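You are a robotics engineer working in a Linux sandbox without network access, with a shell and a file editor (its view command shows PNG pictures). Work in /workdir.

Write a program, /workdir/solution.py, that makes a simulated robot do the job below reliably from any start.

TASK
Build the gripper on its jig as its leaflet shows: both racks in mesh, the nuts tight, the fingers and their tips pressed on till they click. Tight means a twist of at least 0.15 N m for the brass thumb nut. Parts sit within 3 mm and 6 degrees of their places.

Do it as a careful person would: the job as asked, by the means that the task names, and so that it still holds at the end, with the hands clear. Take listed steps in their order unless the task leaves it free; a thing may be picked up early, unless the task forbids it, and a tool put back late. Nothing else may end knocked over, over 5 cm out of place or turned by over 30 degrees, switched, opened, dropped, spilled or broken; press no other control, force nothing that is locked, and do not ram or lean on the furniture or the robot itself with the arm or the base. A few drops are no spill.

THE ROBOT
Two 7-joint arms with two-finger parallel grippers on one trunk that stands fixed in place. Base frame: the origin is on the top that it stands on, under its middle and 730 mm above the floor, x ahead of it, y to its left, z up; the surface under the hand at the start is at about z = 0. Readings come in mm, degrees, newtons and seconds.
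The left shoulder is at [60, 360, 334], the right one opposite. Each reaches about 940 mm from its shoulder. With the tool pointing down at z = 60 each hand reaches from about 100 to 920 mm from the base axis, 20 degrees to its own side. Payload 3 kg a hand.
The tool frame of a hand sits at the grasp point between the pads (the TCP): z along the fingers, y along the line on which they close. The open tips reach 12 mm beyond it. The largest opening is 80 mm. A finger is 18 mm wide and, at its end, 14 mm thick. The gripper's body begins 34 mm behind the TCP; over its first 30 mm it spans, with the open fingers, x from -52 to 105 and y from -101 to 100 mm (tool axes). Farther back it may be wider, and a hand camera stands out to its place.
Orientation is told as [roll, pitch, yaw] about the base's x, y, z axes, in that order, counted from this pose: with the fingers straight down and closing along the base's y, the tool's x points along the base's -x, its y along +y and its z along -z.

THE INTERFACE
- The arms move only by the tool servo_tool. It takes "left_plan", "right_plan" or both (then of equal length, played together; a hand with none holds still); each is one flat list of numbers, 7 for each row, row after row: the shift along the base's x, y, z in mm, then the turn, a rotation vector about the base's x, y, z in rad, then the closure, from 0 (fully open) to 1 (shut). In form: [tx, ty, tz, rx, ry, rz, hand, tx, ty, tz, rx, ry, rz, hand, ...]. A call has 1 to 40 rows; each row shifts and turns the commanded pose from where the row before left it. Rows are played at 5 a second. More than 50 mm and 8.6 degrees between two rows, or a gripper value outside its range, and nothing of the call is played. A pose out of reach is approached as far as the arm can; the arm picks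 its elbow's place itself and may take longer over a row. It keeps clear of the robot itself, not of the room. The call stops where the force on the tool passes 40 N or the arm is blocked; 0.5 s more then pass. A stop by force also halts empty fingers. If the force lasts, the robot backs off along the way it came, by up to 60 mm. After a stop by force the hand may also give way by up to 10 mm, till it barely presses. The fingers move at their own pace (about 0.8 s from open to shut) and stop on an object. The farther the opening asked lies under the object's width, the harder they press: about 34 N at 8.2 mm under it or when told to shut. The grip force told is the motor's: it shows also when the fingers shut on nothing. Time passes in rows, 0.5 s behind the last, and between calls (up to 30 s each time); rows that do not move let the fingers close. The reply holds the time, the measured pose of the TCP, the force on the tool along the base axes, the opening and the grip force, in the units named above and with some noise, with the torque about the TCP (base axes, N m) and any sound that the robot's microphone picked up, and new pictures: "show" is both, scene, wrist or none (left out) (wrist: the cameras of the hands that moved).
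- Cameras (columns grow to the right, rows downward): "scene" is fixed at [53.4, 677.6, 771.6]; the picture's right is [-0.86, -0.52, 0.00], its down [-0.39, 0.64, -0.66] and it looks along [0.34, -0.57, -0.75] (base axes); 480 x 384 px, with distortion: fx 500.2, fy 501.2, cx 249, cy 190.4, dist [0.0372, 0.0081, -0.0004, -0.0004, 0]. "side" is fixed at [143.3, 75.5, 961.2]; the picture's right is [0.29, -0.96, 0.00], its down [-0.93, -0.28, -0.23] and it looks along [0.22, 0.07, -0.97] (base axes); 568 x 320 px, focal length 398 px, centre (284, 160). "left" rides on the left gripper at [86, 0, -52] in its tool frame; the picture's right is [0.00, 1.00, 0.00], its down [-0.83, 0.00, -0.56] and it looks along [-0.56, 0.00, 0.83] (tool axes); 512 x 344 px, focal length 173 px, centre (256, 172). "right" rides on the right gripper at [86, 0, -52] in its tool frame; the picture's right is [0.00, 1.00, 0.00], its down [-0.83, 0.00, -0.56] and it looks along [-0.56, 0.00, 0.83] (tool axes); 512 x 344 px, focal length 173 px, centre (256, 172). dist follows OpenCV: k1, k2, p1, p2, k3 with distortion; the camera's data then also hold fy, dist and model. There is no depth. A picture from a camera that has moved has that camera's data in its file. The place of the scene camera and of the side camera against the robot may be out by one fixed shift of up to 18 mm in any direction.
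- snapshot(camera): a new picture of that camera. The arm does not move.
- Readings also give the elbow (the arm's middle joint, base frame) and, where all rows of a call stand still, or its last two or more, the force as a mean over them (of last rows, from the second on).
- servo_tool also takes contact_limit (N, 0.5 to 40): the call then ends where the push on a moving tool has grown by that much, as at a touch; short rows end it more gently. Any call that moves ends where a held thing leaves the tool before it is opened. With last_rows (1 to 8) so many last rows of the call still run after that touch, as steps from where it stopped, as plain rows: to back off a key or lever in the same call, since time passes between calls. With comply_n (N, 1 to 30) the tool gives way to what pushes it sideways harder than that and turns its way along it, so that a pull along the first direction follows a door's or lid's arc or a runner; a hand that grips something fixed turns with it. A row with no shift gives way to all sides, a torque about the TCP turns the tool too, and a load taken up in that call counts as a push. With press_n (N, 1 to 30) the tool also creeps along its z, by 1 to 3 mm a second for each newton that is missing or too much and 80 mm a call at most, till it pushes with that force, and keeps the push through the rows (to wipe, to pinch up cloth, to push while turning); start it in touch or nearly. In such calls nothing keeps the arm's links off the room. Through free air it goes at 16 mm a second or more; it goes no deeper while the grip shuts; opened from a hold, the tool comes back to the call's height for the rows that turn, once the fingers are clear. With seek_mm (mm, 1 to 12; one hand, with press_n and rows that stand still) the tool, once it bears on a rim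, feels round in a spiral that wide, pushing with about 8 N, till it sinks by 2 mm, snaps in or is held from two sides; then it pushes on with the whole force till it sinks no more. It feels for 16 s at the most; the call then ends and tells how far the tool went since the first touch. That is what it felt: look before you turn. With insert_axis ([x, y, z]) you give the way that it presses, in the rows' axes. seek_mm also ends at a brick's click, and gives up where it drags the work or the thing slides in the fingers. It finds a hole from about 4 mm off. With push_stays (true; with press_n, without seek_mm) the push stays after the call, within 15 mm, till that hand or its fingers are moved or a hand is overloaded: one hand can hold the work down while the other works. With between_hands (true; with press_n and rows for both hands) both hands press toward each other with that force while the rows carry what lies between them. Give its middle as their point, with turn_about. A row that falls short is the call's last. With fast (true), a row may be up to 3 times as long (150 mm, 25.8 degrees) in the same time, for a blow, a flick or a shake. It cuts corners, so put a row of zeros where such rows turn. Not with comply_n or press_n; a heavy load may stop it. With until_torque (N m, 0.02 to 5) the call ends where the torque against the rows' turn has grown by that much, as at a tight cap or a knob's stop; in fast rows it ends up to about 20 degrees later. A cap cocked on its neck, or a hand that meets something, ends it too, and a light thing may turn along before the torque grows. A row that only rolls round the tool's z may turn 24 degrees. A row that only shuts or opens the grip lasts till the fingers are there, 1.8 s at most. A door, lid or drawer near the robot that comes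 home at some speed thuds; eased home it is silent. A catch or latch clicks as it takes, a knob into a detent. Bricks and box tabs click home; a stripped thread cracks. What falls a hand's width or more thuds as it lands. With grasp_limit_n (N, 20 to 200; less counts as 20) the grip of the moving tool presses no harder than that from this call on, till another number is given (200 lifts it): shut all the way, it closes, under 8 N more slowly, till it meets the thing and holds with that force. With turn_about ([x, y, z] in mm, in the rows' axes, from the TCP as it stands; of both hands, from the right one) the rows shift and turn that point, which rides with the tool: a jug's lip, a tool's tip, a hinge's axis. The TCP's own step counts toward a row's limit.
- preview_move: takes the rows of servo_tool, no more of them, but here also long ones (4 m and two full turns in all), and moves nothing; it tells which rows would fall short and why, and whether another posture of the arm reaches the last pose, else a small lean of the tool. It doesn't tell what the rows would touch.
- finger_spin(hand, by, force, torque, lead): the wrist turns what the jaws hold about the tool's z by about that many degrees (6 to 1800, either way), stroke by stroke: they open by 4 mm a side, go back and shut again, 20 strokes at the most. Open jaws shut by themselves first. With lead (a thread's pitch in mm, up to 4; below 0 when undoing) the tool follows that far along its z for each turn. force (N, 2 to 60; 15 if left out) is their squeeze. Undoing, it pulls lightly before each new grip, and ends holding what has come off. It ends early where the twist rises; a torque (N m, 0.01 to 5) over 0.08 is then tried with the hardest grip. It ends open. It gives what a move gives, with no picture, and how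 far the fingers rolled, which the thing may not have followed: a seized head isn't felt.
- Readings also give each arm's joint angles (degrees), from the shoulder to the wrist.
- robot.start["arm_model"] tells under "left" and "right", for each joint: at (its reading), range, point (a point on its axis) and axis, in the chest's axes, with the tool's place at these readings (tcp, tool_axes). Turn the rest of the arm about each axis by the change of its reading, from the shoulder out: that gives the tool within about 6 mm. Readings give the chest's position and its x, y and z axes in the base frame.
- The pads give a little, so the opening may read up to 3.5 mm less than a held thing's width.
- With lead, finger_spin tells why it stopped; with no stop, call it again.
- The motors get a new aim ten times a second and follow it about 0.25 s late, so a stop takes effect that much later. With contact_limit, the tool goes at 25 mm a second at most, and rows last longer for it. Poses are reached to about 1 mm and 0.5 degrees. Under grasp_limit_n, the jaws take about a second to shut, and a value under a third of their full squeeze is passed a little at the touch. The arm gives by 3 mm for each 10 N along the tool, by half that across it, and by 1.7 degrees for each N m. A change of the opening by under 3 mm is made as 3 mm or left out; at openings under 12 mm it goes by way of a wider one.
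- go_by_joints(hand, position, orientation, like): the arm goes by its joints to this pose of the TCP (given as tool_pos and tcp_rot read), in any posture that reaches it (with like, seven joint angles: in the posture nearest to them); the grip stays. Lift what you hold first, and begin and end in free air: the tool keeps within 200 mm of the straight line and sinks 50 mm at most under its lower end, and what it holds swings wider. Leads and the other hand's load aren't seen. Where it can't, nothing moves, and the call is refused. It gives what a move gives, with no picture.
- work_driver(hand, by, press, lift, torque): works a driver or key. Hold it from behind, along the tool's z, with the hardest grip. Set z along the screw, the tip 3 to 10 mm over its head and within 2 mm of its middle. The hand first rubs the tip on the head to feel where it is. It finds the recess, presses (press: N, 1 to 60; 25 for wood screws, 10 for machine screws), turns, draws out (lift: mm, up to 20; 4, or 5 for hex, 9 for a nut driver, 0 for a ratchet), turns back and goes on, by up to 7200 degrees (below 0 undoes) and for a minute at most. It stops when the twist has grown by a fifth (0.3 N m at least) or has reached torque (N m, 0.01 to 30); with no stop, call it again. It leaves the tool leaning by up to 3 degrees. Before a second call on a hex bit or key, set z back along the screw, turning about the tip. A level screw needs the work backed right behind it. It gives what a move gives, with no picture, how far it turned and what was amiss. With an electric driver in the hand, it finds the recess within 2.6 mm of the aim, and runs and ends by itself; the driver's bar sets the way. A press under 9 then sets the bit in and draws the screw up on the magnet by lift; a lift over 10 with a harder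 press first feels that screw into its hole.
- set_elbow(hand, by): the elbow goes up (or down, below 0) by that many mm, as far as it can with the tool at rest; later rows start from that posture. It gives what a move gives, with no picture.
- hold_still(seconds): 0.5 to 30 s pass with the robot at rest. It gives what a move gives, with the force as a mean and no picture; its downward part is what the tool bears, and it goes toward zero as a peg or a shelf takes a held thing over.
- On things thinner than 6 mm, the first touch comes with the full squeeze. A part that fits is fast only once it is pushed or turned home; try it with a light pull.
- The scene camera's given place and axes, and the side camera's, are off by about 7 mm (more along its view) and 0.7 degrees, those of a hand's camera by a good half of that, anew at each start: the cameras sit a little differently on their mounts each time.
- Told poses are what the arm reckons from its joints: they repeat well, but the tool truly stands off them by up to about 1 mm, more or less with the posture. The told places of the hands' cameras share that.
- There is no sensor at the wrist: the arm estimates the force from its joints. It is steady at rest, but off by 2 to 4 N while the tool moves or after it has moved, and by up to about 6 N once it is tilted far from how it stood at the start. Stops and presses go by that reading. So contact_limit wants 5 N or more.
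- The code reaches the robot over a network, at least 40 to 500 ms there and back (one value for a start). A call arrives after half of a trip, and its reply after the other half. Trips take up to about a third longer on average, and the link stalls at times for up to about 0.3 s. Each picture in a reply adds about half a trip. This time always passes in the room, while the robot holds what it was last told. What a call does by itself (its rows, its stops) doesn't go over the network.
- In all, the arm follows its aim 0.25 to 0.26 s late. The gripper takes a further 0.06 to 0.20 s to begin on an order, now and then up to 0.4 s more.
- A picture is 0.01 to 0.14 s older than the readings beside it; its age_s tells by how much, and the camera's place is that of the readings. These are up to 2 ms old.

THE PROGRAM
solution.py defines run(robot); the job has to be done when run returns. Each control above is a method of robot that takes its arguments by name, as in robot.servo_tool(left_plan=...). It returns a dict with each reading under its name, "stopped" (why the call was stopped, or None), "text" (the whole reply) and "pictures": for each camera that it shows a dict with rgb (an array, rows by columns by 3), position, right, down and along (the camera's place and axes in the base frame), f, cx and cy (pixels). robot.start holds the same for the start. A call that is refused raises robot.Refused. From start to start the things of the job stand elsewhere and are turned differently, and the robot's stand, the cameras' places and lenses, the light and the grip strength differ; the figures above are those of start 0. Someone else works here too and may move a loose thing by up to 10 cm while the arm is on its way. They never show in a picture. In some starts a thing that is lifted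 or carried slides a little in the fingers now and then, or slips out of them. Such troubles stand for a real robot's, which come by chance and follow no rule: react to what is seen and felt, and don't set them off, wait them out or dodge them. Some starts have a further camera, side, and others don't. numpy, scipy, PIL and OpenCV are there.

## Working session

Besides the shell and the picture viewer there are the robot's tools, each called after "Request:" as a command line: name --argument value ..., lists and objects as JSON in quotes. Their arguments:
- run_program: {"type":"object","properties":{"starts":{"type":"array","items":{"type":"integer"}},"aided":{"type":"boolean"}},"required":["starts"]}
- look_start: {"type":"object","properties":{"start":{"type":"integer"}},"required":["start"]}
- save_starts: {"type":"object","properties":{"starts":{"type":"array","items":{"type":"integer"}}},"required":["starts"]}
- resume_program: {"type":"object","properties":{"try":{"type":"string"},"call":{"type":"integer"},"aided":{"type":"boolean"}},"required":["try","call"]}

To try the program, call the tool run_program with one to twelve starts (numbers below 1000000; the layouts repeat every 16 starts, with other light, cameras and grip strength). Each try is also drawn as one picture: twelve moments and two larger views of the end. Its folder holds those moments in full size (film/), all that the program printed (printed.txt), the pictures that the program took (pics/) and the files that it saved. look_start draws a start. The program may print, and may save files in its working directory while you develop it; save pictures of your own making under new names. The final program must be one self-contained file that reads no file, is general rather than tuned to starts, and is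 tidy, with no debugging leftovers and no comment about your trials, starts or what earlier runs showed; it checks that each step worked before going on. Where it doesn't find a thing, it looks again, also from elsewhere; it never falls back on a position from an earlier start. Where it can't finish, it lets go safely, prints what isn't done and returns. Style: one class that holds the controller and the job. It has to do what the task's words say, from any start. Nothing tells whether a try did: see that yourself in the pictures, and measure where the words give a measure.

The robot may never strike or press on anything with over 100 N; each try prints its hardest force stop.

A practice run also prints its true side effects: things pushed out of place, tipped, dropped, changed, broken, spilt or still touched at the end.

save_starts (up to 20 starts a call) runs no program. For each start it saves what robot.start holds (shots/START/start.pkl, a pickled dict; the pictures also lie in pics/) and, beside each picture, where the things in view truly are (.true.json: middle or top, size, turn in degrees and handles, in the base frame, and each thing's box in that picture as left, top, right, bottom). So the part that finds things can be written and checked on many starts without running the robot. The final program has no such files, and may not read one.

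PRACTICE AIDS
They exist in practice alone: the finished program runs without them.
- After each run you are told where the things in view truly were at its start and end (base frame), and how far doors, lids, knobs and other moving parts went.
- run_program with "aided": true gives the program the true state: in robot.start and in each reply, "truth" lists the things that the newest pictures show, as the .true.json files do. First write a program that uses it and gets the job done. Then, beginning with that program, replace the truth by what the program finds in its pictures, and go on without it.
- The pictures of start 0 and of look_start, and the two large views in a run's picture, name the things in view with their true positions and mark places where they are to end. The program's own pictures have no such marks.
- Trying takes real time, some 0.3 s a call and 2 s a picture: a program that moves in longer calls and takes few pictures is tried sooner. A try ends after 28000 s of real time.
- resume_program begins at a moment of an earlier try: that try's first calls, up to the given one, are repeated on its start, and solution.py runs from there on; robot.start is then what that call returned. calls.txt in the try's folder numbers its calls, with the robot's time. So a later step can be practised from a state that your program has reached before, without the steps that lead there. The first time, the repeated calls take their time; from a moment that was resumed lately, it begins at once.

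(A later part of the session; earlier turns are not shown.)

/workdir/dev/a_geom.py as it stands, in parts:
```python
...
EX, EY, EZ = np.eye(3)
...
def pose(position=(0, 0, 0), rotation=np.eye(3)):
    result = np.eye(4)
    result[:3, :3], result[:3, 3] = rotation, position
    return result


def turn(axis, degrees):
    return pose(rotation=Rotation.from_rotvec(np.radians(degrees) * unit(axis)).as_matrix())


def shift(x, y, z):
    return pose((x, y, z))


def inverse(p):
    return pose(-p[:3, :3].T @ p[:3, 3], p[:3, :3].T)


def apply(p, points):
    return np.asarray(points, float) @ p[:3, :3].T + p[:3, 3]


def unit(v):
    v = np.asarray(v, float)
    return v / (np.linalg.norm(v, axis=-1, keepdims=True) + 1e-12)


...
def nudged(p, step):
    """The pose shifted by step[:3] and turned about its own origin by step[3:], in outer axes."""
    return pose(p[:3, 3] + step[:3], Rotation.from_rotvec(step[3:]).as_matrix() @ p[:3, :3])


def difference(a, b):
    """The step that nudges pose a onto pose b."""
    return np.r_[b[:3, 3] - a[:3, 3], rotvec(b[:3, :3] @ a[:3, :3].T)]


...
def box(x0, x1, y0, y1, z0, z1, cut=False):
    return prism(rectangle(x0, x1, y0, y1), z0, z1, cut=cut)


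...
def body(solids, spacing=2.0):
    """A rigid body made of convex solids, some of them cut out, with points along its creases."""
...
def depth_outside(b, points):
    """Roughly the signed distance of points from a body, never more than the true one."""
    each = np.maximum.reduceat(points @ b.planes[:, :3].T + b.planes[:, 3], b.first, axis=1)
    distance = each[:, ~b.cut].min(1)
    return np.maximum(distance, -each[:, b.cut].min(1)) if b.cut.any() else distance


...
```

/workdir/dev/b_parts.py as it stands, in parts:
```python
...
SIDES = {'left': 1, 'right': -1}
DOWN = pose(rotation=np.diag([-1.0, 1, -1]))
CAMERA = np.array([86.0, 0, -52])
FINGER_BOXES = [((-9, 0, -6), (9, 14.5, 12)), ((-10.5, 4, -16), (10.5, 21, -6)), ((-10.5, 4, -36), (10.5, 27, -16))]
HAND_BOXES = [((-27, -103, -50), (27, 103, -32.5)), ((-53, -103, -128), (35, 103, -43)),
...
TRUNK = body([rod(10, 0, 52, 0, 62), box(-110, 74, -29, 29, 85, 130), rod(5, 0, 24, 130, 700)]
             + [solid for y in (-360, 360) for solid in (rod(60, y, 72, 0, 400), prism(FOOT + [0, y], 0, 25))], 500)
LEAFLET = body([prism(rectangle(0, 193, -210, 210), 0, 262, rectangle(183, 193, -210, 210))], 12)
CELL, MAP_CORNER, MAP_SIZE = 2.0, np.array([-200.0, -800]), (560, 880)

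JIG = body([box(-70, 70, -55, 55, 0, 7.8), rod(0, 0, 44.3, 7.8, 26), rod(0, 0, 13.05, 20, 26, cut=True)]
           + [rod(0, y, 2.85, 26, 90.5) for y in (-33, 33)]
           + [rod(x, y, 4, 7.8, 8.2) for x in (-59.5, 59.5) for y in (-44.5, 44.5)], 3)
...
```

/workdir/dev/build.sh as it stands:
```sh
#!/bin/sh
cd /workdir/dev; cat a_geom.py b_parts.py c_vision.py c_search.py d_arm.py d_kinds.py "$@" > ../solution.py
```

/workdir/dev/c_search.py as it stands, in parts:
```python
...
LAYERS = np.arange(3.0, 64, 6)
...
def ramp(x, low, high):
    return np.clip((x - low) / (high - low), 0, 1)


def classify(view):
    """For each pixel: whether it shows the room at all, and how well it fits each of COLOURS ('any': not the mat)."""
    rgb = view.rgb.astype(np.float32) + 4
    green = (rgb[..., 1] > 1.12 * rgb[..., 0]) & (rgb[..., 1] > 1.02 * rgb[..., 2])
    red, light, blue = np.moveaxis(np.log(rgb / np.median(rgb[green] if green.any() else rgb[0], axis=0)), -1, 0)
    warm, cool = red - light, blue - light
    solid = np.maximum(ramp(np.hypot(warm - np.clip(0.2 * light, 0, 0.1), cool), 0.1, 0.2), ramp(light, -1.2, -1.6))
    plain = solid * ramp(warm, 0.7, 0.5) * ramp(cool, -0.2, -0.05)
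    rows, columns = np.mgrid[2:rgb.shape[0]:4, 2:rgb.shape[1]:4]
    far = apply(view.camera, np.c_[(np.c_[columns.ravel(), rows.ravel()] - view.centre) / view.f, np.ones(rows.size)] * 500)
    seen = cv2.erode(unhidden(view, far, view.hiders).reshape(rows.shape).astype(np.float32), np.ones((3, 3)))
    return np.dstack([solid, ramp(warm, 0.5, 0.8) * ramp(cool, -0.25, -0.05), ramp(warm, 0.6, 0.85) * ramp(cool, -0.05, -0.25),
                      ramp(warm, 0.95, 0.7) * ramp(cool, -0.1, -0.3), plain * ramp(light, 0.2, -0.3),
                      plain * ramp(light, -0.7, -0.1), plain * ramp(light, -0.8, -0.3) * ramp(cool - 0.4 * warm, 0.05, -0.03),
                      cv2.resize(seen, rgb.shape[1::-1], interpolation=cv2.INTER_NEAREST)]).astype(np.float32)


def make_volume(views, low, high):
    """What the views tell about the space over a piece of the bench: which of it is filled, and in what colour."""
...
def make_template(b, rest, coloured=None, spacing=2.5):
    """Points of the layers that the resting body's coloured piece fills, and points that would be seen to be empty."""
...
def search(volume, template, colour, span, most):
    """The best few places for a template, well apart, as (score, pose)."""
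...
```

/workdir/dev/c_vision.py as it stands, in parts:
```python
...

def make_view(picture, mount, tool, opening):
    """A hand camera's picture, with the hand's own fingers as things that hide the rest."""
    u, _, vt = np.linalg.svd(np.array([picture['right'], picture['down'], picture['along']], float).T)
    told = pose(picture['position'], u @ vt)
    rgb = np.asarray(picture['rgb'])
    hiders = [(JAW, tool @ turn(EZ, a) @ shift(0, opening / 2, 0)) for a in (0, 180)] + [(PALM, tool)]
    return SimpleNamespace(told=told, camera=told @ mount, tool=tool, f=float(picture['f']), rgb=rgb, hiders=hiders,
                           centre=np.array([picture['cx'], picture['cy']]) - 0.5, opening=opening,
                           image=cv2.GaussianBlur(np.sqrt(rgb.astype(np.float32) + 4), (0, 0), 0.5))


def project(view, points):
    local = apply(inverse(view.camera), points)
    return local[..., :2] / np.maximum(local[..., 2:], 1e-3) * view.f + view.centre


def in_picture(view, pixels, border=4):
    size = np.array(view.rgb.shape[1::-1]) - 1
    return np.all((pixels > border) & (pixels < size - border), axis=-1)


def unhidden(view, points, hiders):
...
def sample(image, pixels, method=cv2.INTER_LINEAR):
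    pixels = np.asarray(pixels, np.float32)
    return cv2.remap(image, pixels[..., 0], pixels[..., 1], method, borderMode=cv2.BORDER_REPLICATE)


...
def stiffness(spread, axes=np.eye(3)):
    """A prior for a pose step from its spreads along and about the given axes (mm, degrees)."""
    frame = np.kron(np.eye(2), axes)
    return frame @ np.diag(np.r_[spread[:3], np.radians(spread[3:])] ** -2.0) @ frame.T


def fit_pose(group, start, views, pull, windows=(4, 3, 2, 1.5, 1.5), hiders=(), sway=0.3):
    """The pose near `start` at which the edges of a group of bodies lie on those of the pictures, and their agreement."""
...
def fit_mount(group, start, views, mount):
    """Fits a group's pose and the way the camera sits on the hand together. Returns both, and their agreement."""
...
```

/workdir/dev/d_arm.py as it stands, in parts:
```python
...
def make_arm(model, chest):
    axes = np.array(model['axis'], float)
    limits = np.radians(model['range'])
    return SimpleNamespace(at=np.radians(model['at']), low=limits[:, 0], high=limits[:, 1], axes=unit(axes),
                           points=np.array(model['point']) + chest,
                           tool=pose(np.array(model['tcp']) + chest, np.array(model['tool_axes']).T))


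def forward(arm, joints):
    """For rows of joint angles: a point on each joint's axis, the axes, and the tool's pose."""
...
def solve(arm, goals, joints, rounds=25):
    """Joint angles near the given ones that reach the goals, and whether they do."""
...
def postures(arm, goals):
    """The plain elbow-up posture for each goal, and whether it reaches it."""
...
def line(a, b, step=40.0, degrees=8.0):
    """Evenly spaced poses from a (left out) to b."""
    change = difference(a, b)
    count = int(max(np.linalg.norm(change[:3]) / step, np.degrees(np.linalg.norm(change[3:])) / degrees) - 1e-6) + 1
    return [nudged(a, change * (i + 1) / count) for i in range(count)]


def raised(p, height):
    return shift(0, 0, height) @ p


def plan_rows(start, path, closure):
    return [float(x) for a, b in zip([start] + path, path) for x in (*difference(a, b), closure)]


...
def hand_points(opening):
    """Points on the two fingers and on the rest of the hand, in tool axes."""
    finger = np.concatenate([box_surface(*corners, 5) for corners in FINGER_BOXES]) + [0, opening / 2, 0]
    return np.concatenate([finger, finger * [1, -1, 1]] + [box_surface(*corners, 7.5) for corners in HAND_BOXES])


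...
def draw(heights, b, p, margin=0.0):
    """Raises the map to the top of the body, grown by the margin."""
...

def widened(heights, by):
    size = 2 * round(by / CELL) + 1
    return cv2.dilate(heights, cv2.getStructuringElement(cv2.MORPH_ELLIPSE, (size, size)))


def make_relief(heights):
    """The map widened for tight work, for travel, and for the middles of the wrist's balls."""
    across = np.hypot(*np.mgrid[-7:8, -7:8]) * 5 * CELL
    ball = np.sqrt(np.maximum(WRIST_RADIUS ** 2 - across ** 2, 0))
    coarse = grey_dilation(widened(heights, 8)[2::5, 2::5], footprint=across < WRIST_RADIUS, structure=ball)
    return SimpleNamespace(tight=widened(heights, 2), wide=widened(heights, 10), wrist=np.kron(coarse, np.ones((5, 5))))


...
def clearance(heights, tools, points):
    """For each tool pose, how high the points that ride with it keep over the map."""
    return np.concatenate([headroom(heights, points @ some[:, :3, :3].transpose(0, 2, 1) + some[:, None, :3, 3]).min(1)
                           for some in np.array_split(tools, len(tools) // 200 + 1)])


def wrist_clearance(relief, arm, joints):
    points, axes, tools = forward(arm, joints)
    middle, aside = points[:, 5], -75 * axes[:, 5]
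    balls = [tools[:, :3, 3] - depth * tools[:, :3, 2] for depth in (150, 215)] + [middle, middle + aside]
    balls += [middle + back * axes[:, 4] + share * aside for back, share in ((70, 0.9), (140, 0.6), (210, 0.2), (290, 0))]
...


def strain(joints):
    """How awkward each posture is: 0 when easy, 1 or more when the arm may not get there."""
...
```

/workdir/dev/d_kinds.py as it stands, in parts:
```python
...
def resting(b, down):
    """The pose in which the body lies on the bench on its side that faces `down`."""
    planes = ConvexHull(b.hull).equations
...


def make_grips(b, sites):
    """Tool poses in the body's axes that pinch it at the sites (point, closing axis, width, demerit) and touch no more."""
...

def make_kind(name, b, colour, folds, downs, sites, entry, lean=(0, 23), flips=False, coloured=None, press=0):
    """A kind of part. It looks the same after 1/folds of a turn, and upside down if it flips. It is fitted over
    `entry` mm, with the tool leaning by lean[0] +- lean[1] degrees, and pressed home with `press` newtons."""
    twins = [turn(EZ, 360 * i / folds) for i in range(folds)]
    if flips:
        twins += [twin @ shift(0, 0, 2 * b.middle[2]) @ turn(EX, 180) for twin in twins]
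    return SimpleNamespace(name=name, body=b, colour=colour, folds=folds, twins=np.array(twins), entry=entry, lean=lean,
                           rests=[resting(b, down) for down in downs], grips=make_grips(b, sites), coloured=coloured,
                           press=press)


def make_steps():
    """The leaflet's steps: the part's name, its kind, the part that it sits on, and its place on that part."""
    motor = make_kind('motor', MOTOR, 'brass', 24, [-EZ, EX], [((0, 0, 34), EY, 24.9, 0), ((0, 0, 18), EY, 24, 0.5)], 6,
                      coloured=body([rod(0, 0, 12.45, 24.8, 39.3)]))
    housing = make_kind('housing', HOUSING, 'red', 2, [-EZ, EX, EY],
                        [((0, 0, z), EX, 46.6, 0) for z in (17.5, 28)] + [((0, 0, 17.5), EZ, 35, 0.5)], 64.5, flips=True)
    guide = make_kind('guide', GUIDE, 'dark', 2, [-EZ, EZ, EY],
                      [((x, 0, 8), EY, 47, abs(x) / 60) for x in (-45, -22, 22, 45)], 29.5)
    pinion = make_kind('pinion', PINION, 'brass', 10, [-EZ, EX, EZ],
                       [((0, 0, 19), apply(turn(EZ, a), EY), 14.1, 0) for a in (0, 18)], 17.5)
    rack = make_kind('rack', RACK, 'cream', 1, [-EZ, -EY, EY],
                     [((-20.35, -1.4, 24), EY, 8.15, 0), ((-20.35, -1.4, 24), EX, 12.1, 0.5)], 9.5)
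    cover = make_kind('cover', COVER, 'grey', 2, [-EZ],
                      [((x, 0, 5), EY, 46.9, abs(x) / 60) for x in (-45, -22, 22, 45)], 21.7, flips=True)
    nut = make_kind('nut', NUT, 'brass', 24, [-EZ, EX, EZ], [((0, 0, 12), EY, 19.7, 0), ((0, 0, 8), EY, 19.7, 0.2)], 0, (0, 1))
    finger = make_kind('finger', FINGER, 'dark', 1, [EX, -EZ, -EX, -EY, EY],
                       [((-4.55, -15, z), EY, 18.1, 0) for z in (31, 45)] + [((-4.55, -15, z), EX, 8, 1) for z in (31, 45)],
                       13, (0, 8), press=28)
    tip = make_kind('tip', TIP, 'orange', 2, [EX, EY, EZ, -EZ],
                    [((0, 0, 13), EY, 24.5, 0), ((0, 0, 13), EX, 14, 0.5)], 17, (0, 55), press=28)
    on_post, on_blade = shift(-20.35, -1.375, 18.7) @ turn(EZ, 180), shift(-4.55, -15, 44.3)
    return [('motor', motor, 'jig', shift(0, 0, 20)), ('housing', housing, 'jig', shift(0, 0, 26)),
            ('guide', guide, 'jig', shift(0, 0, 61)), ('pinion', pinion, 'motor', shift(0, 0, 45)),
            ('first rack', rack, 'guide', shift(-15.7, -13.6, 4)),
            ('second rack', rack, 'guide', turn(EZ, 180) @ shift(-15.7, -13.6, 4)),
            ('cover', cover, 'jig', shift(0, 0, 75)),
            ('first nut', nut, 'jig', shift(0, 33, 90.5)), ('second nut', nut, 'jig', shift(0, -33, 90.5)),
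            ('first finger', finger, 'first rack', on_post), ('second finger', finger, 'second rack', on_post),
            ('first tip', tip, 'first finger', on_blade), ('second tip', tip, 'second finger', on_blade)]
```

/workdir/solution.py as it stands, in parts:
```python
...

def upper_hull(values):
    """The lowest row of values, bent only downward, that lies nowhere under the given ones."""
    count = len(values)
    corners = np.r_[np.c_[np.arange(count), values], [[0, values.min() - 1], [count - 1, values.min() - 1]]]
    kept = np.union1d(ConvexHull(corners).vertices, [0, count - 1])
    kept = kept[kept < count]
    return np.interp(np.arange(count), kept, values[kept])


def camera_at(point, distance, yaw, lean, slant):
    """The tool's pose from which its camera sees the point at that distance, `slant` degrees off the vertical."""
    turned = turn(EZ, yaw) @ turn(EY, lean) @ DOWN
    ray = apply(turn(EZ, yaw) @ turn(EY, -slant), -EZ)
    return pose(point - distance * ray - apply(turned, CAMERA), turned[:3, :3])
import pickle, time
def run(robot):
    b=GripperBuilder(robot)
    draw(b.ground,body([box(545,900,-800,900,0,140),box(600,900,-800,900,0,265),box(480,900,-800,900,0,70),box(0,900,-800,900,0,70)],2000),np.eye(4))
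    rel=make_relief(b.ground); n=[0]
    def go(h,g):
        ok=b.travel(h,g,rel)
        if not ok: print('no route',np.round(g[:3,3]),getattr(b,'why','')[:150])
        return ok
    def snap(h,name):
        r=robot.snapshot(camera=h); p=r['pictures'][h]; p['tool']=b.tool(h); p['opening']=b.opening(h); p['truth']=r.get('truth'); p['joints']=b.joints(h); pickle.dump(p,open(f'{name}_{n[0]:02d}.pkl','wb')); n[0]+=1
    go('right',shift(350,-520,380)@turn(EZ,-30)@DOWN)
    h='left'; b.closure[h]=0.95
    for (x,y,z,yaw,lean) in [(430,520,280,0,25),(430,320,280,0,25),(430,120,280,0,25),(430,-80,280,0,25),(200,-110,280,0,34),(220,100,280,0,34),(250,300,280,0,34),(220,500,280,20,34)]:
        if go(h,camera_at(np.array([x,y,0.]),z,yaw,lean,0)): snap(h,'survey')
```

```bash
cd /workdir/dev; python - <<'EOF'
s=open('d_kinds.py').read()
old=s[s.index('def make_kind'):s.index('def make_steps')]
new='''def make_kind(name, b, colour, folds, downs, sites, entry, lean=(0, 23), press=0, coloured=None, shell=None):
    """A kind of part. It looks the same after 1/folds of a turn, is fitted over `entry` mm with the tool
    leaning by lean[0] +- lean[1] degrees, and is pressed home with `press` newtons."""
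    return SimpleNamespace(name=name, body=b, colour=colour, folds=folds, entry=entry, lean=lean, press=press,
                           twins=np.array([turn(EZ, 360 * i / folds) for i in range(folds)]), coloured=coloured,
                           rests=[resting(shell or b, down) for down in downs], grips=make_grips(b, sites))


'''
s=s.replace(old,new).replace(", flips=True)",")").replace("COVER, 'grey', 2, [-EZ],","COVER, 'grey', 2, [-EZ, EZ],")
s=s.replace("17, (0, 55), press=28)","17, (0, 55), press=28,\n                    shell=body([box(-7.5, 7.5, -12.5, 12.5, 0, 22)]))")
open('d_kinds.py','w').write(s)

s=open('c_vision.py').read()
s=s.replace('''def make_view(picture, mount, tool, opening):
    """A hand camera's picture, with the hand's own fingers as things that hide the rest."""
    u, _, vt = np.linalg.svd(np.array([picture['right'], picture['down'], picture['along']], float).T)
    told = pose(picture['position'], u @ vt)
    rgb = np.asarray(picture['rgb'])
''','''def told_place(picture):
    u, _, vt = np.linalg.svd(np.array([picture['right'], picture['down'], picture['along']], float).T)
    return pose(picture['position'], u @ vt)


def make_view(picture, mount, tool, opening):
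    """A hand camera's picture, with the hand's own fingers as things that hide the rest."""
    told, rgb = told_place(picture), np.asarray(picture['rgb'])
''')
s=s.replace("centre=np.array([picture['cx'], picture['cy']]) - 0.5, opening=opening,","centre=np.array([picture['cx'], picture['cy']]) - 0.5,")
open('c_vision.py','w').write(s)
EOF
cat >> c_search.py <<'EOF'


def find_leaflet(volume, views):
    """The pose of the leaflet's stand, from the edge on which its sloping face meets the mat."""
    points = np.stack(np.meshgrid(np.arange(-19, 20, 2.0), np.arange(-232, 233, 8.0), LAYERS[0]), axis=-1).reshape(-1, 3)
    under = (points[:, 0] > 0) & (np.abs(points[:, 1]) < 210)
    fits = [fit_pose(LEAFLET.alone, place @ turn(EZ, a), views, stiffness([8, 20, 1, 0.3, 0.3, 3]), (6, 4, 3, 2), sway=1)
            for _, place in search(volume, [points[under], points[~under]], 'any', 1, 1) for a in (0, -2.5, 2.5)]
    return max(fits, key=lambda fit: fit[1])[0] if fits else None


def strange_heights(volume, known):
    """Heights of the small things on the mat that aren't on the map of known ones. Tape counts for nothing."""
    tape = cv2.morphologyEx(np.uint8(volume.colour['brass'][0] > 0.4), cv2.MORPH_OPEN, np.ones((25, 1)))
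    strange = (volume.filled[0] > 0.5) & (widened(tape, 6) == 0) & (widened(known, 8) == 0)
    _, labels, boxes, _ = cv2.connectedComponentsWithStats(cv2.morphologyEx(np.uint8(strange), cv2.MORPH_OPEN, np.ones((5, 5))))
    small = (boxes[:, 2:4].max(1) * CELL < 150)[labels] & (labels > 0)
    return small * np.minimum(6 * np.cumprod(volume.filled > 0.5, axis=0).sum(0), 30)


def face_shade(view, p, hiders):
    """How bright the mouth of a fingertip's socket looks against its rim, if it lies at p; None if out of sight."""
    mouth = [(x, y, 0) for x in (-2, 0, 2) for y in (-6, -3, 0, 3, 6)]
    rim = [(x, y, 0) for x in (-2, 0, 2) for y in (-10.9, 10.9)] + [(x, y, 0) for x in (-5.6, 5.6) for y in (-6, 0, 6)]
    points = apply(p, mouth + rim)
    pixels = project(view, points)
    if unit(p[:3, 3] - view.camera[:3, 3]) @ p[:3, 2] < 0.45 or not in_picture(view, pixels).all():
        return None
    if not unhidden(view, points, [*view.hiders, *hiders]).all():
        return None
    red = sample(view.rgb[..., 0].astype(np.float32), pixels[None])[0] + 4
    return np.median(red[:len(mouth)]) / np.median(red[len(mouth):])


def tooth_turn(views, p):
    """By how many degrees the pinion's teeth are turned against the pose p."""
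    angles, radii = np.meshgrid(np.radians(np.arange(0, 360, 2)), (9, 10, 11))
    points = apply(p, np.dstack([radii * np.cos(angles), radii * np.sin(angles), np.full(radii.shape, 5)]))
    waves = 0
    for view in views:
        classes = sample(classify(view), project(view, points))
        waves += np.sum((classes[..., 0] - classes[..., 0].mean()) * classes[..., -1] * np.exp(10j * (angles - np.pi / 10)))
    return np.degrees(np.angle(waves)) / 10
EOF
python - <<'EOF'
s=open('/workdir/dev/d_arm.py').read()
old=s[s.index('def widened'):s.index('def make_relief')]
s=s.replace(old,'')
s=s.replace('''    return SimpleNamespace(tight=widened(heights, 2), wide=widened(heights, 10), wrist=np.kron(coarse, np.ones((5, 5))))''','''    return SimpleNamespace(tight=widened(heights, 2), wide=widened(heights, 10), wrist=np.kron(coarse, np.ones((5, 5), np.float32)))''')
s+='''

def upper_hull(values):
    """The lowest row of values, bent only downward, that lies nowhere under the given ones."""
    count = len(values)
    corners = np.r_[np.c_[np.arange(count), values], [[0, values.min() - 1], [count - 1, values.min() - 1]]]
    kept = np.union1d(ConvexHull(corners).vertices, [0, count - 1])
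    kept = kept[kept < count]
    return np.interp(np.arange(count), kept, values[kept])


def crowding(relief, tools, opening, floor):
    """For each tool pose: 0 with plenty of room round the hand, more with little, inf if it would touch anything."""
    points, result = hand_points(opening), np.full(len(tools), np.inf)
    some = np.flatnonzero((tools[:, 2, 2] < -0.15) & (np.abs(tools[:, 2, 1]) < 0.3))
    some = some[(tools[some, 2, :3] @ points.T).min(1) + tools[some, 2, 3] > floor + 1.4]
    for sparse in (points[::23], points):
        some = some[clearance(relief.tight, tools[some], sparse) > 1]
    result[some] = 0.6 * (clearance(relief.wide, tools[some], points[::3]) < 1)
    return result


def awkwardness(arm, relief, tools, lift):
    """For each tool pose: how hard the arm finds it, there and `lift` mm higher; inf if it can't get there."""
    if not len(tools):
        return np.zeros(0)
    joints, reached = postures(arm, tools)
    above, also = solve(arm, raised(tools, lift), joints, 8)
    worst, room = np.maximum(strain(joints), strain(above)), wrist_clearance(relief, arm, joints)
    return np.where(reached & also & (worst < 1) & (room > 0), 1.5 * worst ** 2 + ramp(room, 25, 0), np.inf)


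def lean_of(tools):
    return np.degrees(np.arccos(np.clip(-tools[..., 2, 2], -1, 1)))
'''
open('/workdir/dev/d_arm.py','w').write(s)
c=open('/workdir/dev/c_search.py').read()
c=c.replace('def classify(view):',old+'def classify(view):')
open('/workdir/dev/c_search.py','w').write(c)
EOF
cat > e_motion.py <<'EOF'


# ---------------------------------------------------------------- the controller and the job

PARKED = {'left': shift(330, 640, 380) @ turn(EZ, 30) @ DOWN, 'right': shift(350, -520, 380) @ turn(EZ, -30) @ DOWN}
SURVEY = [(430, 520, 0, 25), (430, 320, 0, 25), (430, 120, 0, 25), (430, -80, 0, 25),
          (200, -110, 0, 34), (220, 100, 0, 34), (250, 300, 0, 34), (220, 500, 20, 34)]
UNSEEN = body([box(0, 900, -800, 900, 0, 70), box(545, 900, -800, 900, 0, 140), box(600, 900, -800, 900, 0, 265)], 2000)
GAP, RELEASE = 12, 7


class Trouble(Exception):
    """A step didn't work."""


class GripperBuilder:
    """Builds the gripper on its jig, part by part."""

    def __init__(self, robot):
        self.robot, self.reading = robot, robot.start
        chest = np.array(robot.start['chest position'], float)
        self.arms = {hand: make_arm(robot.start['arm_model'][hand], chest) for hand in SIDES}
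        self.lens = inverse(self.tool('left')) @ told_place(robot.start['pictures']['left'])
        self.hand, self.aim, self.closure = 'left', self.tool('left'), 0.0
        self.mounts = {}
        self.steps = make_steps()
        self.loose = [SimpleNamespace(kind=kind, body=kind.body, pose=None, studied=False) for _, kind, _, _ in self.steps]
        self.built, self.held = {}, None
        self.ground, self.mat = np.zeros(MAP_SIZE, np.float32), np.zeros(MAP_SIZE, bool)
        for b in (TRUNK, UNSEEN):
            draw(self.ground, b, np.eye(4), 4)

    # ------------------------------------------------------------ readings and plain moves

    def tool(self, hand=None):
        hand = hand or self.hand
        turned = Rotation.from_euler('xyz', self.reading[hand + '_tcp_rot'], degrees=True).as_matrix()
        return pose(self.reading[hand + '_tool_pos'], turned) @ DOWN

    def opening(self):
        return self.reading[self.hand + '_gripper_width']

    def play(self, path, rest=0, **options):
        """Plays the poses as rows, then `rest` still ones. Returns why the arm stopped early, or None."""
        path = list(path) + [path[-1] if len(path) else self.aim] * rest
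        for i in range(0, len(path), 40):
            rows = plan_rows(self.aim, path[i:i + 40], self.closure)
            self.reading = self.robot.servo_tool(**{self.hand + '_plan': rows}, **options)
            self.aim = path[i:i + 40][-1]
            if self.reading['stopped'] or 'press_n' in options:
                self.aim = self.tool()
                return self.reading['stopped']
        return None

    def move(self, goal, step=20):
        if self.play(line(self.aim, goal, step, step / 5), 2):
            raise Trouble('the arm was stopped on its way')

    def settle(self, goal):
        """Brings the tool's reading onto the goal by aiming past it."""
        for _ in range(4):
            error = difference(self.tool(), goal)
            if np.linalg.norm(error[:2]) < 0.25 and np.degrees(np.linalg.norm(error[3:])) < 0.3:
                return
            self.move(nudged(self.aim, error), 10)

    def lower(self, depth, step=1.5, limit=6):
        """Goes straight down. Tells whether something was touched."""
        return depth > 0 and bool(self.play(line(self.aim, raised(self.aim, -depth), step), contact_limit=limit))

    def set_opening(self, width):
        self.closure = float(np.clip(1 - width / 80, 0, 1))
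        self.play([], 2)

    def in_reach(self, path):
        path = path[::-1][::len(path) // 40 + 1][::-1]
        try:
            reply = self.robot.preview_move(**{self.hand + '_plan': plan_rows(self.aim, path, self.closure)})
        except self.robot.Refused:
            return False
        return 'fall short' not in reply['text']

    def things(self, without=None):
        """All that stands on the bench, as (body, pose)."""
        return [(t.body, t.pose) for t in [*self.built.values(), *self.loose] if t.pose is not None and t is not without]

    def heights(self, without=None):
        heights = self.ground.copy()
        for b, p in self.things(without):
            draw(heights, b, p, 0.5)
        return heights

    def routes(self, goal):
        """Ways to the goal, as their corners: up, across at a height that clears the bench, and down."""
        arm, start, points = self.arms[self.hand], self.aim, hand_points(round(self.opening()))
        heights = self.heights()
        if self.held:
            points = np.r_[points, apply(self.held.pose, np.r_[self.held.part.body.points, self.held.part.body.hull])]
        else:
            heights = np.maximum(heights, 55)
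        relief = make_relief(heights)
        now, (end,) = np.radians(self.reading[self.hand + '_joint angles']), postures(arm, goal[None])[0]
        count = int(max(np.abs(end - now).max() / 0.1, np.linalg.norm(goal[:3, 3] - start[:3, 3]) / 12)) + 2
        shares = np.linspace(0, 1, count)[:, None]
        seeds = now + shares * (end - now)
        arc = forward(arm, seeds)[2]
        first, last = difference(arc[0], start), difference(arc[-1], goal)
        arc = np.array([nudged(p, (1 - s) * first + s * last) for p, s in zip(arc, shares)])
        chord = start[:3, 3] + shares * (goal[:3, 3] - start[:3, 3])
        for bow, bulge in ((0, 0), (1, 0), (1, 70), (0, 150)):
            swing = arc.copy()
            swing[:, :2, 3] = chord[:, :2] + bow * (arc[:, :2, 3] - chord[:, :2])
            swing[:, 0, 3] += bulge * 4 * shares[:, 0] * (1 - shares[:, 0])
            swing[:, 2, 3] = chord[:, 2]
            joints, reached = solve(arm, swing, seeds, 12)
            room = np.minimum(clearance(relief.wide, swing, points) - 14, wrist_clearance(relief, arm, joints) - 10)
            swing[:, 2, 3] = upper_hull(chord[:, 2] - np.minimum(room, 0))
            joints, reached = solve(arm, swing, joints, 12)
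            if reached[1:].all() and swing[:, 2, 3].max() < 480 and joints[:, 3].max() < max(np.radians(170), now[3] + 0.02):
                yield [swing[0], *swing[::-1][:-1:3][::-1], goal]

    def travel(self, goal, onward=()):
        """Goes to the goal clear of all on the bench, if it and the poses onward are in reach. Tells whether it went."""
        for corners in self.routes(goal):
            if self.in_reach([*corners, *onward]):
                steps = [(20, 6)] + [(40, 8)] * (len(corners) - 2) + [(15, 4)]
                if self.play([p for a, b, step in zip([self.aim] + corners, corners, steps) for p in line(a, b, *step)], 2):
                    raise Trouble('the arm was stopped on its way')
                return True
        return False

    def use(self, hand):
        """Parks the hand at work if it is another, and makes sure that the new one's camera is known."""
        if hand != self.hand:
            self.park()
            self.hand, self.aim, self.closure = hand, self.tool(hand), 0.0
        if hand not in self.mounts and self.built:
            self.calibrate()

    def park(self):
        if not self.travel(PARKED[self.hand]):
            raise Trouble('no way to park the %s arm' % self.hand)

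    # ------------------------------------------------------------ looking

    def look(self):
        picture = self.robot.snapshot(camera=self.hand)['pictures'][self.hand]
        view = make_view(picture, self.mounts.get(self.hand, np.eye(4)), self.tool(), self.opening())
        if self.held:
            view.hiders.append((self.held.part.body, view.tool @ self.held.pose))
        return view

    def vantages(self, hand, relief, point, bearing, slant, distance):
        """Tool poses, best first, from which the camera sees the point at about that bearing, slant and distance."""
        tools, costs = [], []
        for yaw, lean, farther, off in product(range(0, 360, 20), (-20, 0, 20, 40), (0, 45, 100), (0, -25, 25)):
            ray = apply(turn(EZ, bearing + off) @ turn(EY, slant), -EZ)
            turned = turn(EZ, bearing + yaw) @ turn(EY, lean) @ DOWN
            right, down, along = ray @ (turned @ self.lens)[:3, :3]
            if abs(right) < 0.8 * along and -0.7 * along < down < (0.4 - abs(right)) * along:
                tools.append(pose(point - (distance + farther) * ray - apply(turned, self.lens[:3, 3]), turned[:3, :3]))
                costs.append(farther / 60 + abs(off) / 50 + abs(lean) / 60 + abs(right) + 0.5 * max(-down - 0.2, 0))
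        tools = np.array(tools)
        costs = np.array(costs) + crowding(relief, raised(tools, -15), 80, 15) * 2
        tools, costs = tools[costs < np.inf], costs[costs < np.inf]
        costs += awkwardness(self.arms[hand], relief, tools, 0)
        return [tools[i] for i in np.argsort(costs)[:4] if costs[i] < np.inf]

    def look_at(self, point, wishes):
        """Pictures of the point from each (bearing, slant, distance) that the arm can get to, one by one."""
        relief = make_relief(self.heights())
        self.closure = 0.0
        for wish in wishes:
            if any(self.travel(tool) for tool in self.vantages(self.hand, relief, point, *wish)):
                yield self.look()

    def assembly(self):
        return [(t.body, inverse(self.built['jig'].pose) @ t.pose) for t in self.built.values()]

    def move_assembly(self, jig):
        change = jig @ inverse(self.built['jig'].pose)
        for thing in self.built.values():
            thing.pose = change @ thing.pose

    def calibrate(self):
        """Finds how the camera truly sits on the hand, from pictures of the jig taken all round it."""
        jig = self.built['jig'].pose
        wishes = [(180, 10, 210), (250, 40, 170), (310, 25, 150), (180, 45, 150), (110, 40, 170), (50, 25, 150)]
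        views = list(self.look_at(apply(jig, (0, 0, 40)), wishes))
        fits = [fit_mount(self.assembly(), jig, views, shift(0, 0, z)) for z in (0, -10, 10) if len(views) > 2]
        jig, mount, agreed = max(fits, key=lambda fit: fit[2], default=(None, None, 0))
        if agreed < 0.4:
            raise Trouble("the %s hand's pictures don't show the jig as expected" % self.hand)
        self.mounts[self.hand] = mount
        self.move_assembly(jig)

    def sweep(self, offset, height):
        """Pictures of the whole bench from above."""
        views = []
        self.closure = 0.95
        for x, y, yaw, lean in SURVEY:
            turned = turn(EZ, yaw) @ turn(EY, lean) @ DOWN
            eye = np.array([x + offset[0], y + offset[1], height])
            if self.travel(pose(eye - apply(turned, self.lens[:3, 3]), turned[:3, :3])):
                views.append(self.look())
        return views

    def survey(self):
        """Finds the jig, the leaflet's stand and the parts, and maps the bench."""
        self.hand, self.aim = 'right', self.tool('right')
        self.use('left')
        views = []
        for offset, height in (((0, 0), 280), ((-30, 70), 330)):
            views += self.sweep(offset, height)
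            if not self.built:
                self.find_jig(views)
            if self.built:
                self.use('left')
                for view in views:
                    view.camera = view.told @ self.mounts['left']
                volume = self.bench_volume(views)
                self.find_parts(volume, views)
                if all(part.pose is not None for part in self.loose):
                    break
        if not self.built:
            raise Trouble("the jig wasn't found")
        self.map_bench(volume, views)

    def find_jig(self, views):
        places = search(make_volume(views, (150, -300), (600, 600)), make_template(JIG, np.eye(4)), 'any', 180, 3)
        fits = [(score, *fit_pose(JIG.alone, p, views, stiffness([8, 8, 1, 0.3, 0.3, 5]), sway=2)) for score, p in places]
        score, p, _ = max(fits, key=lambda fit: fit[0] + fit[2], default=(0, None, 0))
        if score > 0.7:
            self.built['jig'] = SimpleNamespace(body=JIG, pose=p)

    def bench_volume(self, views):
        x, y = self.built['jig'].pose[:2, 3]
        return make_volume(views, (0, max(y - 450, -780)), (x + 230, min(y + 370, 940)))

    def find_parts(self, volume, views, fallen=False):
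        """Gives a place to the loose parts that have none, where the pictures show one of their kind."""
        found, jig = [], self.built['jig'].pose[:3, 3]
        for kind in {part.kind.name: part.kind for part in self.loose if part.pose is None}.values():
            rests = kind.rests if fallen else kind.rests[:1]
            for rest in rests + [raised(rests[0], BLOCK_HEIGHT)] * (kind.name == 'cover'):
                span = 360 / kind.folds if rest[2, 2] ** 2 > 0.99 else 360
                for score, place in search(volume, make_template(kind.body, rest, kind.coloured), kind.colour, span, 5):
                    p, agreed = fit_pose(kind.body.alone, place @ rest, views, stiffness([5, 5, 0.7, 1.5, 1.5, 8]),
                                         (2.5, 2, 1.5), sway=1)
                    if agreed > 0.4 and score + agreed > 1.05 and p[1, 3] > jig[1] - 345:
                        found.append((score + agreed, kind, p))
        for _, kind, p in sorted(found, key=lambda one: -one[0]):
            part = next((part for part in self.loose if part.kind is kind and part.pose is None), None)
            points = apply(p, kind.body.points)
            if part and all(np.mean(depth_outside(b, apply(inverse(q), points)) < 3) < 0.3 for b, q in self.things()):
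                part.pose, part.studied = p, False

    def map_bench(self, volume, views):
        """Replaces the cautious first map by what was seen. The neighbour's side is left well alone."""
        stand = find_leaflet(volume, views)
        if stand is None:
            raise Trouble("the leaflet's stand wasn't found")
        self.ground[:] = 0
        draw(self.ground, TRUNK, np.eye(4), 3)
        draw(self.ground, LEAFLET, stand, 5)
        beside = shift(*self.built['jig'].pose[:2, 3], 0)
        draw(self.ground, NEIGHBOUR, beside)
        first = np.round((volume.corner - MAP_CORNER) / CELL).astype(int)
        piece = tuple(slice(i, i + n) for i, n in zip(first, volume.spots.shape))
        known = self.heights()[piece]
        self.ground[piece] = np.maximum(self.ground[piece], strange_heights(volume, known))
        self.mat[piece] = ((volume.filled[0] < 0.5) | (widened(known, 8) > 0)) & (volume.spots[..., 1] > beside[1, 3] - 280)

    def find_again(self, point):
        """Looks for the parts without a place: first round the point, then all over the bench."""
        views = list(self.look_at(point, [(180, 5, 260), (270, 30, 250), (90, 30, 250), (180, 35, 230)]))
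        for everywhere in (False, True):
            if everywhere:
                self.use('left')
                views = self.sweep((0, 0), 280)
            volume = self.bench_volume(views)
            self.find_parts(volume, views, fallen=True)
            if all(part.pose is not None for part in self.loose):
                return
EOF
python - <<'EOF'
s=open('/workdir/dev/b_parts.py').read()
s=s.replace("CELL, MAP_CORNER","NEIGHBOUR = body([box(-500, 500, -900, -440, 0, 110), box(150, 500, -900, -430, 0, 265)], 2000)\nBLOCK_HEIGHT = 12\nCELL, MAP_CORNER")
s=s.replace("CAMERA = np.array([86.0, 0, -52])\n","")
open('/workdir/dev/b_parts.py','w').write(s)
EOF
```

```text
(no output)
```

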